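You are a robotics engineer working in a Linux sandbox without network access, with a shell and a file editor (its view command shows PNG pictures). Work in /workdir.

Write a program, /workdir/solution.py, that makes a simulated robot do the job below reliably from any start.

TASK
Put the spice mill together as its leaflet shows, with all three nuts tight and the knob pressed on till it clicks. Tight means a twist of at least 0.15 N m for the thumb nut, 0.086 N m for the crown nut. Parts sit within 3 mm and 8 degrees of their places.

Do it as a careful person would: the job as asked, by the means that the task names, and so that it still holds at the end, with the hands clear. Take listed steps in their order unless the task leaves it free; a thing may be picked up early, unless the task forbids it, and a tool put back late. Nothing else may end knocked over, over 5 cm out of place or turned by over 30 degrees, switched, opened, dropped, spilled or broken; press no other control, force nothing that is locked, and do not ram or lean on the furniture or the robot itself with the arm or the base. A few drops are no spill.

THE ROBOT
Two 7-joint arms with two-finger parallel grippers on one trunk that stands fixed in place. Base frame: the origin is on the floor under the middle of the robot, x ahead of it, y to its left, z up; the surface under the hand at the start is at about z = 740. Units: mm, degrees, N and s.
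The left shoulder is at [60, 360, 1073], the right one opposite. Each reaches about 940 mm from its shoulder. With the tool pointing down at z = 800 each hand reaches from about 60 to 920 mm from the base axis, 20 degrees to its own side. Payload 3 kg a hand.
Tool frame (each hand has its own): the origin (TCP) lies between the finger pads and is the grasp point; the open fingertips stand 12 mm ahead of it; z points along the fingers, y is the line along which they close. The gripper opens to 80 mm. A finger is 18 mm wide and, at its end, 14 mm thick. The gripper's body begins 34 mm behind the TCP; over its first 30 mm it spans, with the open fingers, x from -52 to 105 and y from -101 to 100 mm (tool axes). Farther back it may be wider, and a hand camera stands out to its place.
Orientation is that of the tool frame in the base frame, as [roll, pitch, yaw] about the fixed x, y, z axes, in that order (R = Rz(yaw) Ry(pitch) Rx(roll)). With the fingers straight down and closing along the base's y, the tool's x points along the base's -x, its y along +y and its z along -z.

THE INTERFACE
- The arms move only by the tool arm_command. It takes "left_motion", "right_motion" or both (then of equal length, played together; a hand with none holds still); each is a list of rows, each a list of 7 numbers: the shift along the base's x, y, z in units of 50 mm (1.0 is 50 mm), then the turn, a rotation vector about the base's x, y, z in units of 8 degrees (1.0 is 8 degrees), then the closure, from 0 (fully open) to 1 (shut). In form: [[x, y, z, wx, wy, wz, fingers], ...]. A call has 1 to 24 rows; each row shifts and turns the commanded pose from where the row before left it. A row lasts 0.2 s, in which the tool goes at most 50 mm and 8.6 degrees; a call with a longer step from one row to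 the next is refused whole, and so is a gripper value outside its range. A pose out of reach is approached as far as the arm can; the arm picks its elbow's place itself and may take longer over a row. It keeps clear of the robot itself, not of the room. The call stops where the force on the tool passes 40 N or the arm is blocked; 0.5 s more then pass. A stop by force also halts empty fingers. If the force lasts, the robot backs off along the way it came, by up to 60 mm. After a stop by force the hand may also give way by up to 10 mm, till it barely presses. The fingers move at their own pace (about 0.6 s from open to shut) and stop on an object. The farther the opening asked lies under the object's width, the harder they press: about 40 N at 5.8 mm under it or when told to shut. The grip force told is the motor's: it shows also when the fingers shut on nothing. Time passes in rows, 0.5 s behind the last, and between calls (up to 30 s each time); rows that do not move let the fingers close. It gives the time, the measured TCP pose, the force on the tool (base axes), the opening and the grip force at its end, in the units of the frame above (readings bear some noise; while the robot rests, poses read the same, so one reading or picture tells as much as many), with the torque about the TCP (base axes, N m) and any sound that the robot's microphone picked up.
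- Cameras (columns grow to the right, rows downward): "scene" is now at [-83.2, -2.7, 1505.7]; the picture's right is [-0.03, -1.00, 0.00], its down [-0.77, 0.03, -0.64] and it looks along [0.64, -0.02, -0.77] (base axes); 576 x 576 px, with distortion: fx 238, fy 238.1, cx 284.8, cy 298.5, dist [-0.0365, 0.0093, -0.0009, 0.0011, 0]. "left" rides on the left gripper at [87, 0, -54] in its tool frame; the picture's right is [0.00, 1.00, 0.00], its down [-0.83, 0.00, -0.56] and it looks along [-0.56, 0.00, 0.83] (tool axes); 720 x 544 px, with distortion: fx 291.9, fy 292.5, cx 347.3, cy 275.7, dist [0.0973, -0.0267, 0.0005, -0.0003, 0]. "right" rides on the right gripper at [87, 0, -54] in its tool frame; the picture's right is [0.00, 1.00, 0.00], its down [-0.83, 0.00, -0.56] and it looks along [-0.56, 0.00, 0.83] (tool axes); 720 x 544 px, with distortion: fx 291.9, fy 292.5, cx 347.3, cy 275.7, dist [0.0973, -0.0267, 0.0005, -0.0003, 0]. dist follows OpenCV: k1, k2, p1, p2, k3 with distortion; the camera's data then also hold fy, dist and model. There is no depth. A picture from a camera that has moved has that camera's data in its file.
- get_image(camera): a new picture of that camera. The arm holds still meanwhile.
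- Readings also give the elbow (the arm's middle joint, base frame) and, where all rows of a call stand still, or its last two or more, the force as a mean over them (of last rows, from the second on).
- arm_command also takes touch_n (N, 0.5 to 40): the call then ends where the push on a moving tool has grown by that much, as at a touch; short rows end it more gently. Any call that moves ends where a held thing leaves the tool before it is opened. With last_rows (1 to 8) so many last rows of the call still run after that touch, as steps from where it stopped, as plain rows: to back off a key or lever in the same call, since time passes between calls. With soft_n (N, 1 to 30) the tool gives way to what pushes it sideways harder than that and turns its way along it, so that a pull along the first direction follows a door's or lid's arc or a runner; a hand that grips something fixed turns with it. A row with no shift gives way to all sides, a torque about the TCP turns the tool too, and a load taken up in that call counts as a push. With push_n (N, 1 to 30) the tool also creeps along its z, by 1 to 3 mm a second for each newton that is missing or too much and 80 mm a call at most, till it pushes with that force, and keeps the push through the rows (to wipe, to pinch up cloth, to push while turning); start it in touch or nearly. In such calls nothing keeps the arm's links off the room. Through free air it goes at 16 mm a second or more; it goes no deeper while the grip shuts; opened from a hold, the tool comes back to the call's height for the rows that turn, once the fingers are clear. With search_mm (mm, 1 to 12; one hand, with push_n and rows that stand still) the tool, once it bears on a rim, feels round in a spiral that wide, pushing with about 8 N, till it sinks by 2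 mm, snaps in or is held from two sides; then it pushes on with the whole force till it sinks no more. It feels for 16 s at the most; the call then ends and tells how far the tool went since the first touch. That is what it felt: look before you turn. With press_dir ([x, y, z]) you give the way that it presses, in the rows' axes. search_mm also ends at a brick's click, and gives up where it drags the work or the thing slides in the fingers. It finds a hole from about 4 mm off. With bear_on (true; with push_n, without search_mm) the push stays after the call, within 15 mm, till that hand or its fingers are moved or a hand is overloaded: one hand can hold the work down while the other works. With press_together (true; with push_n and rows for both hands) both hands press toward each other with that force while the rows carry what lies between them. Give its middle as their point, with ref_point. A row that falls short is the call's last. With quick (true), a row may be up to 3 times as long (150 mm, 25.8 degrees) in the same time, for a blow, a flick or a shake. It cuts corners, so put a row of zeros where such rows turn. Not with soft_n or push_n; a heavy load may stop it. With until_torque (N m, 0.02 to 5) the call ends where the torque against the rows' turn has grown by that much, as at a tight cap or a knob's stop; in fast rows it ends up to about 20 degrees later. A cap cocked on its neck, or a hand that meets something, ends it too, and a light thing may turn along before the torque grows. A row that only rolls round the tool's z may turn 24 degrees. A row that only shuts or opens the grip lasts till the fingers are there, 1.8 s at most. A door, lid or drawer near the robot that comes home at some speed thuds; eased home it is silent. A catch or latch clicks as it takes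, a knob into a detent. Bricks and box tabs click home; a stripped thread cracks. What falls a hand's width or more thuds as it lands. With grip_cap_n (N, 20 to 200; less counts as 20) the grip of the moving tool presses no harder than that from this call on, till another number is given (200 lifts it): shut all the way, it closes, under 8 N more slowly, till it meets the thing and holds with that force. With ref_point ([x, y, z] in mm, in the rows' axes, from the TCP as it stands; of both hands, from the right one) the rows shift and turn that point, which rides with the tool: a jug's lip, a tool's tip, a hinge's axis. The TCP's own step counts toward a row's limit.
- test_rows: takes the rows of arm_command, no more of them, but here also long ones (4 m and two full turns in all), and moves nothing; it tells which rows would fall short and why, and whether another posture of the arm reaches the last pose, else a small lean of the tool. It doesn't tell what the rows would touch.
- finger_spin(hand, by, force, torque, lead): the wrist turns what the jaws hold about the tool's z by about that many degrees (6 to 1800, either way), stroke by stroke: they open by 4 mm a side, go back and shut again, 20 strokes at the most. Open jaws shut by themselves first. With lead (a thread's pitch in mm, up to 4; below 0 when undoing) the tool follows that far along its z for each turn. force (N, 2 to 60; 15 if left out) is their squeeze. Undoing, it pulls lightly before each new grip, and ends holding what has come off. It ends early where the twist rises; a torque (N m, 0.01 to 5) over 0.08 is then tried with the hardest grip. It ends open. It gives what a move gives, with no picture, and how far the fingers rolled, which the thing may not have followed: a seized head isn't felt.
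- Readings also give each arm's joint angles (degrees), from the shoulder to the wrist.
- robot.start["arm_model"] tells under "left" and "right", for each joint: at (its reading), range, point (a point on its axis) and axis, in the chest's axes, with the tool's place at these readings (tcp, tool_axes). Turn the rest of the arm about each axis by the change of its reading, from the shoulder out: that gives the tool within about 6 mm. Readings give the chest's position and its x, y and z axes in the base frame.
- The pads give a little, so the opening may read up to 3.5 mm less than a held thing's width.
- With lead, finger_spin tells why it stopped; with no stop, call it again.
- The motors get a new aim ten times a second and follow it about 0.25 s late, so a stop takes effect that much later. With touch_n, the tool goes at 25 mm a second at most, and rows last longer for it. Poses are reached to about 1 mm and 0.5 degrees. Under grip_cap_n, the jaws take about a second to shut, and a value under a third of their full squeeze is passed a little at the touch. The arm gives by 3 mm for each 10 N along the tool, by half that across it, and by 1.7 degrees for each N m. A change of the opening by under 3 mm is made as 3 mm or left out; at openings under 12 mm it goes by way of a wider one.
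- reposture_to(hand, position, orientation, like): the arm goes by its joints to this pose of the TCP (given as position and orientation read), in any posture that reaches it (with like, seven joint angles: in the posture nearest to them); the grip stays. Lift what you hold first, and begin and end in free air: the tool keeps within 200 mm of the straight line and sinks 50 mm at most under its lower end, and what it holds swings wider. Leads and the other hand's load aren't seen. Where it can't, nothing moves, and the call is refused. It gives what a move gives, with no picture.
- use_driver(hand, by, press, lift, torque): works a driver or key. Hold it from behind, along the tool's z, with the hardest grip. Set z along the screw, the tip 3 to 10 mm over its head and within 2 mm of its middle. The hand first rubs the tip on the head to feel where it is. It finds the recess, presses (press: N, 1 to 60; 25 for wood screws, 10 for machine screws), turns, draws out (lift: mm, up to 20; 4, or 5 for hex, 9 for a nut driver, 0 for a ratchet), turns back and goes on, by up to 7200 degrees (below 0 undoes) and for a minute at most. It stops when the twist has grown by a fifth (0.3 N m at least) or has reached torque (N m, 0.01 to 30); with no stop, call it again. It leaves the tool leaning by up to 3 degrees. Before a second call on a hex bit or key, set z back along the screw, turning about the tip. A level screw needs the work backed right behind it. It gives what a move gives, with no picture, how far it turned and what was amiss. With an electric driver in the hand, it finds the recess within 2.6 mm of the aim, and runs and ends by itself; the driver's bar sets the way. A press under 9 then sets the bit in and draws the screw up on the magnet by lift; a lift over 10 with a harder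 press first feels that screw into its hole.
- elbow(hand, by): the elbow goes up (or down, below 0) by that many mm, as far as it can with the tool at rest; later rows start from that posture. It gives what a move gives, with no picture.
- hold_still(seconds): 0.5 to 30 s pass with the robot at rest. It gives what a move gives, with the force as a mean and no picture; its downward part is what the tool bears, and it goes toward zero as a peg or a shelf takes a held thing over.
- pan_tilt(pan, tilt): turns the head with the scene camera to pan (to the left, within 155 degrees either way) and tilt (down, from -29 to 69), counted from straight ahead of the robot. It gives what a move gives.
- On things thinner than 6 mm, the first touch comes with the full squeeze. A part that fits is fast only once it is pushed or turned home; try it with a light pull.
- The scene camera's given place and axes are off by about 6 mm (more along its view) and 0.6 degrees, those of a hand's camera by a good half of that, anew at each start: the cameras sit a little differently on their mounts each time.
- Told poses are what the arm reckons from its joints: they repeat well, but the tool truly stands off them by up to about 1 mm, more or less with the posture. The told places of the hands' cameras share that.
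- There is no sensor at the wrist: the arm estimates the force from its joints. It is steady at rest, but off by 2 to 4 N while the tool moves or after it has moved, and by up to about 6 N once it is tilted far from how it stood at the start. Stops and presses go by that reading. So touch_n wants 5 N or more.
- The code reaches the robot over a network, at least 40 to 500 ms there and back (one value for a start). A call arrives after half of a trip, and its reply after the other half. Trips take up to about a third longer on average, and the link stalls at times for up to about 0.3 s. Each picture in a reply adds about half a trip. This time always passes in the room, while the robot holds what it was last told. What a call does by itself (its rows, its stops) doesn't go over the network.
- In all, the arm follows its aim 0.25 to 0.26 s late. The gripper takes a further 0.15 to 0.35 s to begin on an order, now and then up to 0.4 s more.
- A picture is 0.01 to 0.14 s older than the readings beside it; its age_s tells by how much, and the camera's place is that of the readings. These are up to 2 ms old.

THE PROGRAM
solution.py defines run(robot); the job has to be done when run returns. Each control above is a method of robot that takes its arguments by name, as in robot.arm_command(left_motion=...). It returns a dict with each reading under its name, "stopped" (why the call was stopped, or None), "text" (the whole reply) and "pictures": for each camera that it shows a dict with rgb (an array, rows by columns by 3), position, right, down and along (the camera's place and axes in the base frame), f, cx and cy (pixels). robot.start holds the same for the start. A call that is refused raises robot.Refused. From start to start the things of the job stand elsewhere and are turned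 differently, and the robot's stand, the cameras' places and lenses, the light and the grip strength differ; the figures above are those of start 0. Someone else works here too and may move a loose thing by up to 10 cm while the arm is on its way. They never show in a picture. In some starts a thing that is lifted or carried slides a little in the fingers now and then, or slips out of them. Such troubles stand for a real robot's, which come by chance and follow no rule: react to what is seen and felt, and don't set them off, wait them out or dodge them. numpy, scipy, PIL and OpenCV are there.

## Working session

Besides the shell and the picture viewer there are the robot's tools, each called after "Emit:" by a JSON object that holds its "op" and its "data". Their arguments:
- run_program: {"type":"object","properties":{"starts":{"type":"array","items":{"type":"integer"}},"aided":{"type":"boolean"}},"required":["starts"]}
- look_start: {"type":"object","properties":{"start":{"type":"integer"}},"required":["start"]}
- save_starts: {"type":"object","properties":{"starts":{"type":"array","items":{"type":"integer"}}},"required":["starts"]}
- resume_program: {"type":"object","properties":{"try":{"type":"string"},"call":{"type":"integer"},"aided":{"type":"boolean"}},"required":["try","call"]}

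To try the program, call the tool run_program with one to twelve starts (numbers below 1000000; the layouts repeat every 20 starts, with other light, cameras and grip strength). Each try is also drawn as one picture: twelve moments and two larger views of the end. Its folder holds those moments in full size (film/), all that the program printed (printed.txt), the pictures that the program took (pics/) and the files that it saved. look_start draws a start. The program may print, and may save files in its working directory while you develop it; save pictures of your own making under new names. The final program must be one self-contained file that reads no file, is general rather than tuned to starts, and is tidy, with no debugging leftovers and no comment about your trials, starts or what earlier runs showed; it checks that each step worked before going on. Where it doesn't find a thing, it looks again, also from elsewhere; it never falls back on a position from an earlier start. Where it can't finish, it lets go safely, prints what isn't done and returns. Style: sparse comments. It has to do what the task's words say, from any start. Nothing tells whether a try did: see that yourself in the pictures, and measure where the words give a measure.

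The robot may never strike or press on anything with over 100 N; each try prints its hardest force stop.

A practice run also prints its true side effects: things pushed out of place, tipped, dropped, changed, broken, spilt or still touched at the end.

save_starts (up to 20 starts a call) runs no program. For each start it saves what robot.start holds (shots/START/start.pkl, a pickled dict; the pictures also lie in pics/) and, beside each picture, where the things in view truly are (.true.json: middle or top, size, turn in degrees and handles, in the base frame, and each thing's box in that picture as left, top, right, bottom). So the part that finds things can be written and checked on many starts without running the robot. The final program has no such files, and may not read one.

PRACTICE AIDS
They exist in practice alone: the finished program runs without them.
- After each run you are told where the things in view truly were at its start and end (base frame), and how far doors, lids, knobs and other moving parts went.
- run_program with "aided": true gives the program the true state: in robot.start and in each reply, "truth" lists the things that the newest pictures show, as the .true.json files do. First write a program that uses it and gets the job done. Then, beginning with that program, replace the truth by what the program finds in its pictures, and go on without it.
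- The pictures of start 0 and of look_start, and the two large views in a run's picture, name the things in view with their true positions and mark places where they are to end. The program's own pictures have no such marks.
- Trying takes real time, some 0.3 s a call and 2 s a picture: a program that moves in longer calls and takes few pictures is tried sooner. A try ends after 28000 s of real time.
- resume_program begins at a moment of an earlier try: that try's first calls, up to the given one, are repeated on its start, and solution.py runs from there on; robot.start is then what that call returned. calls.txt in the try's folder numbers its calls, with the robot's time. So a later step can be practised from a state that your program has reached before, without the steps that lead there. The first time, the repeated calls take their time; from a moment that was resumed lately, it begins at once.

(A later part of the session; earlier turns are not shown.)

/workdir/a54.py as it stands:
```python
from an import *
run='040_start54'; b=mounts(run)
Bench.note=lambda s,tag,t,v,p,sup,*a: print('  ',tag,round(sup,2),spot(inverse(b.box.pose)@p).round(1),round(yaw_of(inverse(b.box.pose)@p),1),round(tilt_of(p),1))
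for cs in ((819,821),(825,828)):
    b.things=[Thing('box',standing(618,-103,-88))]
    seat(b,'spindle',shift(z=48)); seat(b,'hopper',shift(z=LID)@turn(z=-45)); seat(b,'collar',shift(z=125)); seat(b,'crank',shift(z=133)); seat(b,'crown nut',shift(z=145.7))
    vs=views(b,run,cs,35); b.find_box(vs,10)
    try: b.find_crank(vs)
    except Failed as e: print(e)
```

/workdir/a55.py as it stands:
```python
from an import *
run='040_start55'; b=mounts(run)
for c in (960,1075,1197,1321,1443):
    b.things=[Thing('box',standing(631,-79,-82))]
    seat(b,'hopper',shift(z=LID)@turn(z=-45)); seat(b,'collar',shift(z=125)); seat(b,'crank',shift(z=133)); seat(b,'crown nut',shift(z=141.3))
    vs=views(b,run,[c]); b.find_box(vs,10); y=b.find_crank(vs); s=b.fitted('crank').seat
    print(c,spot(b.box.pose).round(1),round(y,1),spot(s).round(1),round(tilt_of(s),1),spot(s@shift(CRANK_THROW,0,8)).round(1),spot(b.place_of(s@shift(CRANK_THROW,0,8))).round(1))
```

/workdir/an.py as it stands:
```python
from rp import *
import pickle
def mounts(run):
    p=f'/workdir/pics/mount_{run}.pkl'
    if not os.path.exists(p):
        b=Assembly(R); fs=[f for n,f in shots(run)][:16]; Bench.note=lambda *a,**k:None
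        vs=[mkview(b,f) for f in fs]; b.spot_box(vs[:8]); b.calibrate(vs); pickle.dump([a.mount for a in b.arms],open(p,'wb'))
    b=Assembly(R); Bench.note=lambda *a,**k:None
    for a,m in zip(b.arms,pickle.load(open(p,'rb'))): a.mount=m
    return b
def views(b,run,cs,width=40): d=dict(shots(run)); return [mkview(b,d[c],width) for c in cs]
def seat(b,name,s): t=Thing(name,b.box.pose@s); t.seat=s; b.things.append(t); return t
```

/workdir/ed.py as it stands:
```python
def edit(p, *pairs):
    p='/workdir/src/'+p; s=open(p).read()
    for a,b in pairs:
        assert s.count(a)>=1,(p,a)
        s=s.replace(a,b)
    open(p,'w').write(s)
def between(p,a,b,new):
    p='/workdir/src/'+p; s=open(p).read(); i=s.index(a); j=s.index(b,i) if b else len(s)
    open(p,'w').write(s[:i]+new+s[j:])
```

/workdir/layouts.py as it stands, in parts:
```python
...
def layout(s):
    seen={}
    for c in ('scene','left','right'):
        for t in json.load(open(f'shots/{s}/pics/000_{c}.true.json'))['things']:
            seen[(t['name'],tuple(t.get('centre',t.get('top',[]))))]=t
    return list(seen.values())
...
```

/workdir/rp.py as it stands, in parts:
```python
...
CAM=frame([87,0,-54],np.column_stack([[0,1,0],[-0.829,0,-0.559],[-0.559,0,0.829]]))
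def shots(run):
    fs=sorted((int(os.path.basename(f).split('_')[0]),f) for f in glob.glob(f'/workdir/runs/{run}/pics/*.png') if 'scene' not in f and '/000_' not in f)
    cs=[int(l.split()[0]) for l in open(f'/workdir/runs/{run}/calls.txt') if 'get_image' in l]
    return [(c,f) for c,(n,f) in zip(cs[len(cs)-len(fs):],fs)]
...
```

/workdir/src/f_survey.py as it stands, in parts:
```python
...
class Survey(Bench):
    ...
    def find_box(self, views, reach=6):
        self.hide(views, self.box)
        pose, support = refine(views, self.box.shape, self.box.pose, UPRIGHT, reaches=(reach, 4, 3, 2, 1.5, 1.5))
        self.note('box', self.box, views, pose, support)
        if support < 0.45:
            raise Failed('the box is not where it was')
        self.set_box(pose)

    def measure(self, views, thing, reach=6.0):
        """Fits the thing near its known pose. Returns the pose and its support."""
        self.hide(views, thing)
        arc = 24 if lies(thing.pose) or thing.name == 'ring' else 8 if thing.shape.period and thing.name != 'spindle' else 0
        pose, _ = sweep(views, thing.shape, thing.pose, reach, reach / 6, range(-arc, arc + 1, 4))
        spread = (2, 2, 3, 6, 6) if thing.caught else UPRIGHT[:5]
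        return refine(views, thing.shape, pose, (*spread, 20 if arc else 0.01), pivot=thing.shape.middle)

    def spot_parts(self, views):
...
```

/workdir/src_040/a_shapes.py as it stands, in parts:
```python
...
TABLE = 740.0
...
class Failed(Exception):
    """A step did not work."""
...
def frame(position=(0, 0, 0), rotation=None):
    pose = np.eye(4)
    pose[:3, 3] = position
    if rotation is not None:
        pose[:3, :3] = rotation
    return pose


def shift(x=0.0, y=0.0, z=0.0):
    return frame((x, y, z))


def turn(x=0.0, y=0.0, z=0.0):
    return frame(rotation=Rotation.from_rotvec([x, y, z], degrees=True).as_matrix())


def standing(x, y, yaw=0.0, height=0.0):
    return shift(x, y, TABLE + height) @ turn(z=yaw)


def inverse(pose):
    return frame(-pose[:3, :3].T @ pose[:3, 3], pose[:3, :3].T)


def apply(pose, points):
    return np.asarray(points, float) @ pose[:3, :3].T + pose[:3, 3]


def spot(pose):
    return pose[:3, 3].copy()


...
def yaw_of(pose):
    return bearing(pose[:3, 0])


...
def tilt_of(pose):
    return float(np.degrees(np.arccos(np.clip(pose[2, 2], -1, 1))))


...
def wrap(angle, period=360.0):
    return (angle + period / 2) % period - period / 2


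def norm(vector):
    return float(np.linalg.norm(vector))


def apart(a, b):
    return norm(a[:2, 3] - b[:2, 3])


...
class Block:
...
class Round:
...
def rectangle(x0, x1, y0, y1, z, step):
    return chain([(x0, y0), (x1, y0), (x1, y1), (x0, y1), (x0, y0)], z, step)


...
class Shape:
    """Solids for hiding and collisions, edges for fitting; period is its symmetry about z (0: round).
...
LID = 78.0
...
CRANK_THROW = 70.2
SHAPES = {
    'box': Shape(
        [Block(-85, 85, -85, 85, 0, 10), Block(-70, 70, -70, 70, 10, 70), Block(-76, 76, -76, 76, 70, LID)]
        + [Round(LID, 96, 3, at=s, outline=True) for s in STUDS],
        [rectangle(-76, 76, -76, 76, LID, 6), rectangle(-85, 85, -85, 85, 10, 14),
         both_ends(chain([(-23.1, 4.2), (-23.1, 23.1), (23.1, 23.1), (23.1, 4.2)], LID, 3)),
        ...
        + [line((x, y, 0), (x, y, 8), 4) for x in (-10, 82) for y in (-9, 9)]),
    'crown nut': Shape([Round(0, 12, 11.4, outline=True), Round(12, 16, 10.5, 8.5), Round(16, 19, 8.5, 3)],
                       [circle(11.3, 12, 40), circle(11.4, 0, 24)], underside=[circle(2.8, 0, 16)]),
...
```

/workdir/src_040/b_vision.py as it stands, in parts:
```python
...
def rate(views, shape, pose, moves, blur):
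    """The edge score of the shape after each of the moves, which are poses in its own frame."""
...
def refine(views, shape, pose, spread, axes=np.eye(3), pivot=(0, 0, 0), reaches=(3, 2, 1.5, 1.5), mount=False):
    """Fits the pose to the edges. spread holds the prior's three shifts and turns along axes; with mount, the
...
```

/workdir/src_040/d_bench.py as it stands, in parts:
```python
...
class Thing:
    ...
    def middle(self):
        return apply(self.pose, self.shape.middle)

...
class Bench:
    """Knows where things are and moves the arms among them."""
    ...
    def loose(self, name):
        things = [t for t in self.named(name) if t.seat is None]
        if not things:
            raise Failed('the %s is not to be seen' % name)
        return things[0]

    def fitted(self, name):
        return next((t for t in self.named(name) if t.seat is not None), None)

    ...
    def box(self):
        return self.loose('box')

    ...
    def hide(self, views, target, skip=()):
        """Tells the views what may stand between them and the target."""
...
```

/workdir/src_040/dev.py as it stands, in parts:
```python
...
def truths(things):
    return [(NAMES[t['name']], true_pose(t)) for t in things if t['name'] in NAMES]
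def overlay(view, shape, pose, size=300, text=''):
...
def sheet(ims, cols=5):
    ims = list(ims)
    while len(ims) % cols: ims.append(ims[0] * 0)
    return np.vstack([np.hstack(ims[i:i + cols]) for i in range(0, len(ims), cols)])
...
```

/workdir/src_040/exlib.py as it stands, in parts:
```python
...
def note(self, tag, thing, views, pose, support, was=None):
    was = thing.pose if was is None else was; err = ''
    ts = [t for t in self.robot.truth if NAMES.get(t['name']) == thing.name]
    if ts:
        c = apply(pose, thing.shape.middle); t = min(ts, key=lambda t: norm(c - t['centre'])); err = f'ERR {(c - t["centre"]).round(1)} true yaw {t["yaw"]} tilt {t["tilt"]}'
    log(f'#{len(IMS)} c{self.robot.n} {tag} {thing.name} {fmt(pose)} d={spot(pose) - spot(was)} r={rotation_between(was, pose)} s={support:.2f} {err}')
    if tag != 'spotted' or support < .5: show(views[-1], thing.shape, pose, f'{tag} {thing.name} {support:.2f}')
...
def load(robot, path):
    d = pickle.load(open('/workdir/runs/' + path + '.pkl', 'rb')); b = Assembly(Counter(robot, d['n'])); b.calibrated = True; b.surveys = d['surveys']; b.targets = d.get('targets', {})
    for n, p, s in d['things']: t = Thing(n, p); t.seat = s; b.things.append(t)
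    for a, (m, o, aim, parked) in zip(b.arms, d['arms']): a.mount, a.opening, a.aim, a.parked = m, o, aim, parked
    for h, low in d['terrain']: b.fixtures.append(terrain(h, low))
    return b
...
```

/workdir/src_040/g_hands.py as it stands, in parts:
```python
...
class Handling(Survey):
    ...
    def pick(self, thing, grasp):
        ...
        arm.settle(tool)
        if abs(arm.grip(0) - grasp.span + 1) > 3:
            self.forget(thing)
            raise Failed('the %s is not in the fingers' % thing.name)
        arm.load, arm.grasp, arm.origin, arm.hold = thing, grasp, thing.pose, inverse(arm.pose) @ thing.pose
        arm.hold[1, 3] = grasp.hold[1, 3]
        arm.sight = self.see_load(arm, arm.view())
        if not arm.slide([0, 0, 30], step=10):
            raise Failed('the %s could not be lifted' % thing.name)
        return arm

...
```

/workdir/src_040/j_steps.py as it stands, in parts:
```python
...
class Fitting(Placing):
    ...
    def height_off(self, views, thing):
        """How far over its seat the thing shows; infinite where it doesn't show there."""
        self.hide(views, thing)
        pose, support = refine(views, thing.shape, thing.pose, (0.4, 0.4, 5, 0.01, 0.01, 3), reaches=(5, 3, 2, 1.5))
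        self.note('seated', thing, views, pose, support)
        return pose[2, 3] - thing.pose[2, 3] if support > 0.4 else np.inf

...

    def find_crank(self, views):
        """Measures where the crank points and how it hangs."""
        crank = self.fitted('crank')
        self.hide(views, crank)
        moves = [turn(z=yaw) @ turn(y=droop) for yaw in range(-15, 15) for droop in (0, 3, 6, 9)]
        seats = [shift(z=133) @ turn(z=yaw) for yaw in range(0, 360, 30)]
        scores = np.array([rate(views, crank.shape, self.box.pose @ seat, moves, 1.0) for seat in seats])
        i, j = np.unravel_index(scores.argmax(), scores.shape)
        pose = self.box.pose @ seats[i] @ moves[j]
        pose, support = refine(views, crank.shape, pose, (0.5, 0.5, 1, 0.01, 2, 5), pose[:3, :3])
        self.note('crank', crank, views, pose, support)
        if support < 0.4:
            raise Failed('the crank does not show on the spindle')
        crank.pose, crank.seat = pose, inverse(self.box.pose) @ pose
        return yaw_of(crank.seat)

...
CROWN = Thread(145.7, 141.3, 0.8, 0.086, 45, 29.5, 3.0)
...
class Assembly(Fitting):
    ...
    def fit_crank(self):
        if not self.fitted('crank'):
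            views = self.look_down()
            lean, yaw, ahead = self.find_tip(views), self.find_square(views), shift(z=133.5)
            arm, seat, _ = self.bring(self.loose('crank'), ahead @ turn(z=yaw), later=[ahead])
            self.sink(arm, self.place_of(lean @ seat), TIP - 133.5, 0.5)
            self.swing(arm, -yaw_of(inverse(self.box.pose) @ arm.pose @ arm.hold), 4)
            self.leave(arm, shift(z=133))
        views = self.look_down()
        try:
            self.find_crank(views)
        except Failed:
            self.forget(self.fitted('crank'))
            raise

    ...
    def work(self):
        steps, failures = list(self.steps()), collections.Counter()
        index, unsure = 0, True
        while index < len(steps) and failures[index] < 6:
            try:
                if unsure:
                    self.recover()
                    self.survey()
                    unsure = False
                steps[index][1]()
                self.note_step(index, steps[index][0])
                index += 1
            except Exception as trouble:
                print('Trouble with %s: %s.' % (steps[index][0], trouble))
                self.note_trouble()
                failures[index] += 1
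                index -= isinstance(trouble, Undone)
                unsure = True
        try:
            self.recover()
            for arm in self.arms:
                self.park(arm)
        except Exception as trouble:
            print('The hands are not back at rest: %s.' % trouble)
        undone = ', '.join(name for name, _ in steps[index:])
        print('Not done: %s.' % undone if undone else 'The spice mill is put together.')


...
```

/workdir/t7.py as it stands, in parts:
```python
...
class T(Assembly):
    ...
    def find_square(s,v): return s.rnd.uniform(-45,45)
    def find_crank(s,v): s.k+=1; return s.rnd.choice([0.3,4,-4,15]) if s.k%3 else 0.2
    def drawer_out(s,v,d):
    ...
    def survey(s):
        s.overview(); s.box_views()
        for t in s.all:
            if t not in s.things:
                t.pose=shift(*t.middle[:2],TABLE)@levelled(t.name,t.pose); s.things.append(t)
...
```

```bash
cd /workdir; python3 - <<'E'
from ed import *
edit('a_shapes.py',("""    'crown nut': Shape(""","""    'crank ends': Shape([Block(-10, 82, -9, 9, 0, 8), Round(8, 20, 3, at=(CRANK_THROW, 0), outline=True)],
                        [rectangle(-3.5, 3.5, -3.5, 3.5, 8, 1.4)], period=360),
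    'crown nut': Shape("""))
edit('f_survey.py',("""        return refine(views, thing.shape, pose, (*spread, 20 if arc else 0.01), pivot=thing.shape.middle)
""","""        pose, support = refine(views, thing.shape, pose, (*spread, 20 if arc else 0.01), pivot=thing.shape.middle)
        if thing.name == 'crank' and not thing.caught and abs(pose[2, 0]) < 0.1:
            pose = self.right_way_round(views, pose)
        return pose, support

    def right_way_round(self, views, pose):
        \"\"\"The crank's outline fits either way round; only its pin and its hole tell the ends apart.\"\"\"
        other = pose @ shift(2 * SHAPES['crank'].middle[0]) @ turn(z=180)
        this, that = (rate(views, SHAPES['crank ends'], p, [np.eye(4)], 0.6)[0] for p in (pose, other))
        return other if that > this + 0.05 else pose
"""))
edit('g_hands.py',("""            raise Failed('the %s could not be lifted' % thing.name)""","""            raise Failed('the %s could not be lifted (%s)' % (thing.name, arm.stopped or 'out of reach'))"""))
between('j_steps.py',"    def find_crank(self, views):","        self.note('crank'","""    def find_crank(self, views):
        \"\"\"Measures where the crank points and, until its nut is tight, how it droops over the collar's rim.\"\"\"
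        crank, nut = self.fitted('crank'), self.fitted('crown nut')
        self.hide(views, crank)
        clamped, rim = nut and nut.seat[2, 3] <= CROWN.tight, shift(15)
        moves = [turn(z=yaw) @ rim @ turn(y=droop) @ inverse(rim) for yaw in range(-15, 15) for droop in range(0, 1 if clamped else 13, 2)]
        seats = [shift(z=133) @ turn(z=yaw) for yaw in range(0, 360, 30)]
        scores = np.array([rate(views, crank.shape, self.box.pose @ seat, moves, 1.0) for seat in seats])
        i, j = np.unravel_index(scores.argmax(), scores.shape)
        pose = self.box.pose @ seats[i] @ moves[j]
        pose, support = refine(views, crank.shape, pose, (0.5, 0.5, 1, 0.01, 0.3 if clamped else 2, 5), pose[:3, :3])
""")
E
sed -n '/def find_crank/,/return yaw_of/p' src/j_steps.py; ./build.sh; python3 lint.py; cat lib.py | head -20; python3 -c "
from lib import *
print(SHAPES['crank'].middle)"
```

```text
    def find_crank(self, views):
        """Measures where the crank points and, until its nut is tight, how it droops over the collar's rim."""
        crank, nut = self.fitted('crank'), self.fitted('crown nut')
        self.hide(views, crank)
        clamped, rim = nut and nut.seat[2, 3] <= CROWN.tight, shift(15)
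        moves = [turn(z=yaw) @ rim @ turn(y=droop) @ inverse(rim) for yaw in range(-15, 15) for droop in range(0, 1 if clamped else 13, 2)]
        seats = [shift(z=133) @ turn(z=yaw) for yaw in range(0, 360, 30)]
        scores = np.array([rate(views, crank.shape, self.box.pose @ seat, moves, 1.0) for seat in seats])
        i, j = np.unravel_index(scores.argmax(), scores.shape)
        pose = self.box.pose @ seats[i] @ moves[j]
        pose, support = refine(views, crank.shape, pose, (0.5, 0.5, 1, 0.01, 0.3 if clamped else 2, 5), pose[:3, :3])
        self.note('crank', crank, views, pose, support)
        if support < 0.4:
            raise Failed('the crank does not show on the spindle')
        crank.pose, crank.seat = pose, inverse(self.box.pose) @ pose
        return yaw_of(crank.seat)
unused run
long []
import glob
for _f in sorted(glob.glob('/workdir/src/[a-z]_*.py'))+['/workdir/src/dev.py']:
    exec(compile(open(_f).read(),_f,'exec'))
[36.  0. 10.]
```

```bash
cd /workdir; python3 - <<'E'
from ed import *
between('j_steps.py',"    def find_crank(self, views):","        self.note('crank'","""    def find_crank(self, views, clamped=False):
        \"\"\"Measures where the crank points and, unless its nut clamps it, how it droops over the collar's rim.\"\"\"
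        crank, rim = self.fitted('crank'), shift(15)
        self.hide(views, crank)
        droops = [rim @ turn(y=angle) @ inverse(rim) for angle in range(0, 1 if clamped else 13, 2)]
        moves = [turn(z=yaw) @ droop for yaw in range(-15, 15) for droop in droops]
        seats = [shift(z=133) @ turn(z=yaw) for yaw in range(0, 360, 30)]
        scores = np.array([rate(views, crank.shape, self.box.pose @ seat, moves, 1.0) for seat in seats])
        i, j = np.unravel_index(scores.argmax(), scores.shape)
        pose = self.box.pose @ seats[i] @ moves[j]
        pose, support = refine(views, crank.shape, pose, (0.5, 0.5, 1, 0.01, 0.05 if clamped else 2, 5), pose[:3, :3])
""")
edit('j_steps.py',("""        self.find_crank(views)
        seat[:3, 3]""","""        self.find_crank(views, clamped=True)
        seat[:3, 3]"""))
E
./build.sh; python3 lint.py; export OMP_NUM_THREADS=1; python3 a55.py; python3 a54.py
cat > fc.py <<'E'
# fc.py: the crank on the mill, refitted in every picture set of the tries
from an import *
ends={54:(618,-103,-88),55:(631,-79,-82),56:(631,-73,-80),57:(657,-45,-81),58:(674,29,-89),59:(663,42,-81),60:(628,-68,-83),61:(658,31,-90),62:(600,-65,-89),63:(643,67,-85)}
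def tool_of(f):
    p=json.load(open(f[:-3]+'json')); return frame(p['position'],np.column_stack([p['right'],p['down'],p['along']]))@inverse(CAM)
for s,e in ends.items():
    run=f'040_start{s}'; b=mounts(run); S=shots(run); T=[tool_of(f) for c,f in S]; box=standing(*e); out=[]
    Bench.note=lambda s,tag,t,v,p,sup,*a: out.append('%.2f z%.1f y%.1f d%.1f pin%s'%(sup,(inverse(b.box.pose)@p)[2,3],yaw_of(inverse(b.box.pose)@p),tilt_of(p),spot(inverse(b.box.pose)@p@shift(70.2,0,8)).round(1))) if tag=='crank' else None
    k=[i for i in range(len(S)-14,len(S)) if norm((spot(T[i])-apply(box,(70,0,0)))[:2])<14 and 205<T[i][2,3]-TABLE<220][-1]
    for cl in (False,True):
        b.things=[Thing('box',box)]
        seat(b,'spindle',shift(z=48)); seat(b,'hopper',shift(z=LID)@turn(z=-45)); seat(b,'collar',shift(z=125)); seat(b,'crank',shift(z=133)); seat(b,'crown nut',shift(z=141.3))
        vs=views(b,run,[S[k][0]],25); b.find_box(vs,10); a=vs[0].arm; a.load=Thing('knob',np.eye(4)); a.hold=shift(z=29)@turn(x=180)
        b.find_crank(vs,cl); a.load=None
    print(s,*out,sep=' | ')
E
python3 fc.py
```

```text
unused run
long []
960 [630.4 -78.9 739.7] -1.0 [  0.3  -0.2 135.4] 6.4 [ 70.9  -1.3 135.6] [ 638.5 -149.4  875.6]
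1075 [630.4 -79.2 739.3] 0.8 [  0.5  -0.6 136.7] 9.6 [ 71.    0.4 132.9] [ 640.3 -149.5  872.9]
1197 [630.5 -79.2 739.4] 2.9 [  0.4  -0.3 136.5] 9.8 [ 70.9   3.2 132.4] [ 643.3 -149.   872.4]
1321 [630.5 -79.2 739.5] 4.2 [  0.5  -0.3 136.5] 9.3 [ 70.9   4.9 133. ] [ 644.8 -148.7  873. ]
1443 [630.5 -79.2 739.5] 7.4 [  0.4  -0.3 132.7] 0.1 [ 70.    8.7 140.6] [ 648.5 -147.4  880.6]
   box 0.63 [ 0.1 -0.4 -0.2] -0.3 0.0
   crank 0.92 [  0.5   0.5 136.3] -1.3 10.1
   box 0.52 [ 0.3  0.2 -0. ] -0.2 0.0
   crank 0.7 [  1.4   0.7 136.1] -1.2 10.4
54 | 0.79 z133.3 y-0.3 d0.2 pin[ 70.3  -0.1 141.1] | 0.81 z133.2 y-0.3 d0.0 pin[ 70.2  -0.1 141.2]
55 | 0.69 z132.7 y7.4 d0.1 pin[ 70.    8.7 140.6] | 0.69 z132.7 y7.4 d0.0 pin[ 69.9   8.7 140.7]
56 | 0.75 z133.2 y-0.9 d0.1 pin[ 70.3  -1.4 141.1] | 0.75 z133.1 y-0.9 d0.0 pin[ 70.3  -1.4 141.1]
57 | 0.72 z133.7 y-0.6 d2.2 pin[ 70.7  -0.8 139. ] | 0.73 z132.9 y-0.7 d0.0 pin[ 70.5  -0.9 140.9]
58 | 0.85 z133.1 y-0.7 d0.6 pin[ 70.4  -0.9 140.4] | 0.83 z132.6 y-0.8 d0.0 pin[ 70.2  -0.9 140.6]
59 | 0.86 z133.3 y-0.9 d0.4 pin[ 70.3  -1.3 141.8] | 0.86 z133.7 y-0.9 d0.0 pin[ 70.2  -1.3 141.7]
60 | 0.86 z133.0 y-0.8 d0.1 pin[ 70.3  -0.9 140.8] | 0.87 z132.9 y-0.8 d0.0 pin[ 70.3  -0.9 140.9]
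61 | 0.76 z133.2 y-0.5 d0.0 pin[ 70.3  -1.  141.2] | 0.76 z133.2 y-0.5 d0.0 pin[ 70.3  -1.  141.2]
62 | 0.83 z133.3 y-1.2 d0.1 pin[ 70.3  -1.3 141.3] | 0.85 z133.3 y-1.2 d0.0 pin[ 70.3  -1.3 141.3]
63 | 0.88 z133.7 y-1.3 d2.0 pin[ 70.6  -1.7 139.2] | 0.87 z132.8 y-1.2 d0.0 pin[ 70.5  -1.7 140.8]
```

```bash
cd /workdir; export OMP_NUM_THREADS=1; cat > a55.py <<'E'
from an import *
run='040_start55'; b=mounts(run); S=[c for c,f in shots(run)]; print([c for c in S if 800<c<945]); ims=[]
def note(s,tag,t,v,p,sup,*a):
    if tag=='crank':
        r=inverse(b.box.pose)@p; print('   %.2f z%.1f y%.1f d%.1f pin%s'%(sup,r[2,3],yaw_of(r),tilt_of(p),spot(r@shift(70.2,0,8)).round(1)),'rate %.2f'%rate(v,t.shape,p,[np.eye(4)],.6)[0]); ims.append(overlay(v[-1],t.shape,p,360))
Bench.note=note
for cs in ((960,),(1041,1045,1047,1054,1056),(1197,)):
  print(cs)
  for cl in (False,True):
    b.things=[Thing('box',standing(631,-79,-82))]
    seat(b,'hopper',shift(z=LID)@turn(z=-45)); seat(b,'collar',shift(z=125)); seat(b,'crank',shift(z=133)); seat(b,'crown nut',shift(z=141.3))
    vs=views(b,run,cs,25 if len(cs)==1 else 80); b.find_box(vs,10); a=vs[0].arm
    if len(cs)==1: a.load=Thing('knob',np.eye(4)); a.hold=shift(z=29)@turn(x=180)
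    y=b.find_crank(vs,cl); a.load=None
  print('  nut',b.height_off(vs,b.fitted('crown nut')))
cv2.imwrite('/tmp/m.jpg',sheet(ims,6))
E
python3 a55.py
```

```text
[890, 892, 895, 897, 907, 911, 919, 921, 929, 933, 944]
(960,)
   0.64 z135.4 y-1.0 d6.4 pin[ 70.9  -1.3 135.6] rate 0.46
   0.68 z133.1 y-0.8 d0.0 pin[ 70.4  -1.4 141.1] rate 0.46
  nut 1.3637167442021791
(1041, 1045, 1047, 1054, 1056)
   0.61 z133.3 y0.0 d0.7 pin[ 71.    0.1 140.4] rate 0.41
   0.58 z132.6 y-0.2 d0.0 pin[ 71.   -0.  140.6] rate 0.42
  nut 0.8540953914202873
(1197,)
   0.68 z136.5 y2.9 d9.8 pin[ 70.9   3.2 132.4] rate 0.47
   0.60 z133.1 y3.0 d0.0 pin[ 70.3   3.1 141.1] rate 0.45
  nut inf
```

View /tmp/m.jpg

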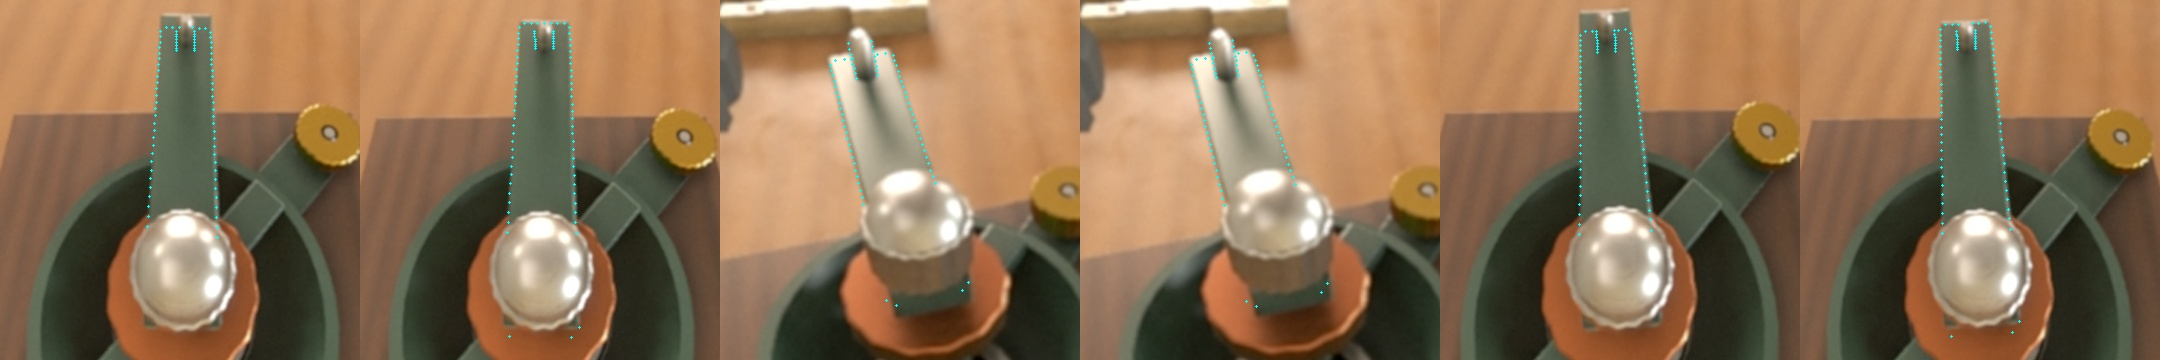

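```bash
cd /workdir; export OMP_NUM_THREADS=1; sed -i 's/failures\[index\] < 6:/failures[index] < 8:/' src/j_steps.py; sed -i 's/def find_crank(s,v):/def find_crank(s,v,clamped=False):/' t7.py; ./build.sh; python3 lint.py
cat > fl2.py <<'E'
from an import *
import layouts
os.chdir('/tmp'); exec(open('/workdir/src/exlib.py').read()); os.chdir('/workdir')
for run in sys.argv[1:]:
    L=int(run.split('start')[1])%20; true=[p for n,p in truths(layouts.layout(L)) if n=='crank'][0]
    b=survey(run); t=b.loose('crank'); print(run,len(b.things),round(apart(t.pose,true),1),round(wrap(yaw_of(t.pose)-yaw_of(true)),1),flush=True)
E
(python3 fl2.py 040_start56 036_start14 040_start54 040_start59 038_start50 040_start60 > /tmp/f1.txt 2>&1 &); python3 t7.py 2 0 4 5 9 13 | cut -c1-200; sleep 45; cat /tmp/f1.txt
```

```text
unused run
long []
4 T BOX (thumR) (knobR24) The spice mill is put  486c 20s 0 []
5 T (spacL15) BOX (thumR) (knobR15) (knobL24) The spice mill is put  539c 28s 0 []
9 T (ringL) BOX (knobL24) The spice mill is put  511c 27s 0 []
13 T (drawR) (collR) (spacR15) BOX (knobR24) The spice mill is put  521c 34s 0 []
040_start56 15 0.8 -0.0
036_start14 15 0.5 -0.5
040_start54 15 0.8 -0.3
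040_start59 15 0.7 0.1
038_start50 15 1.3 -0.2
040_start60 15 1.1 0.6
```

```bash
cd /workdir; cp solution.py clean_041.py; rm -rf src_041; cp -r src src_041; head -24 solution.py; grep -n -E "open\(|pickle|truth|print\(|note|trace" solution.py; grep -n "#" solution.py | cut -c1-170
```

```text
"""Assembles the spice mill in the order of its leaflet. Units: mm, degrees, N."""
import collections
import functools
import heapq
import itertools

import cv2
import numpy as np
from scipy.spatial.transform import Rotation

TABLE = 740.0
UP = np.array([0.0, 0.0, 1.0])


class Failed(Exception):
    """A step did not work."""


class Undone(Failed):
    """The step before has to be done again."""


# ---------------------------------------------------------------- poses

2224:                print('Trouble with %s: %s.' % (steps[index][0], trouble))
2233:            print('The hands are not back at rest: %s.' % trouble)
2235:        print('Not done: %s.' % undone if undone else 'The spice mill is put together.')
23:# ---------------------------------------------------------------- poses
118:# ---------------------------------------------------------------- shapes
323:# ---------------------------------------------------------------- fitting shapes to pictures
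533:# ---------------------------------------------------------------- one arm
703:# ---------------------------------------------------------------- the table and what stands on it
872:# ---------------------------------------------------------------- maps of the table
874:# colours as against the table's, in logarithms: red over blue, green over both, brightness
1036:# ---------------------------------------------------------------- finding things
1038:# the easily mistaken ones come last, when the others' places are taken
1045:# the turns in which a part may come to rest when it has fallen over
1332:# ---------------------------------------------------------------- picking and putting down
1340:# parts that have to be turned right for the last of their way down: from what height, and the step in which turns are tried
1343:# a standing part's grips: x, y and the fingertips' height in its frame, its width there, the hand's yaws;
1344:# the first is the one that it is fitted with
1363:# a fallen part's grips: the point between the pads, its width there and its axis along which the fingers close, if it matters
1424:# a grasp, how the thing is to rest, and the pose near to that in which it is let go
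1684:# ---------------------------------------------------------------- room to work
1686:# what the drawer and the hand that holds it sweep in front of the box
1831:# ---------------------------------------------------------------- fitting parts
1986:# ---------------------------------------------------------------- the leaflet's steps
1988:# heights of the nut's foot when set on and when tight, its pitch, the twist asked for,
1989:# and the hand's stroke: half arc, opening, fingertips over the nut's foot
1995:# the drawer's way in, by its right rear corner: place in the box, yaw and dip. The corner comes down on the base plate
1996:# and enters first, then the side finds the slot's wall and the rest swings in
```

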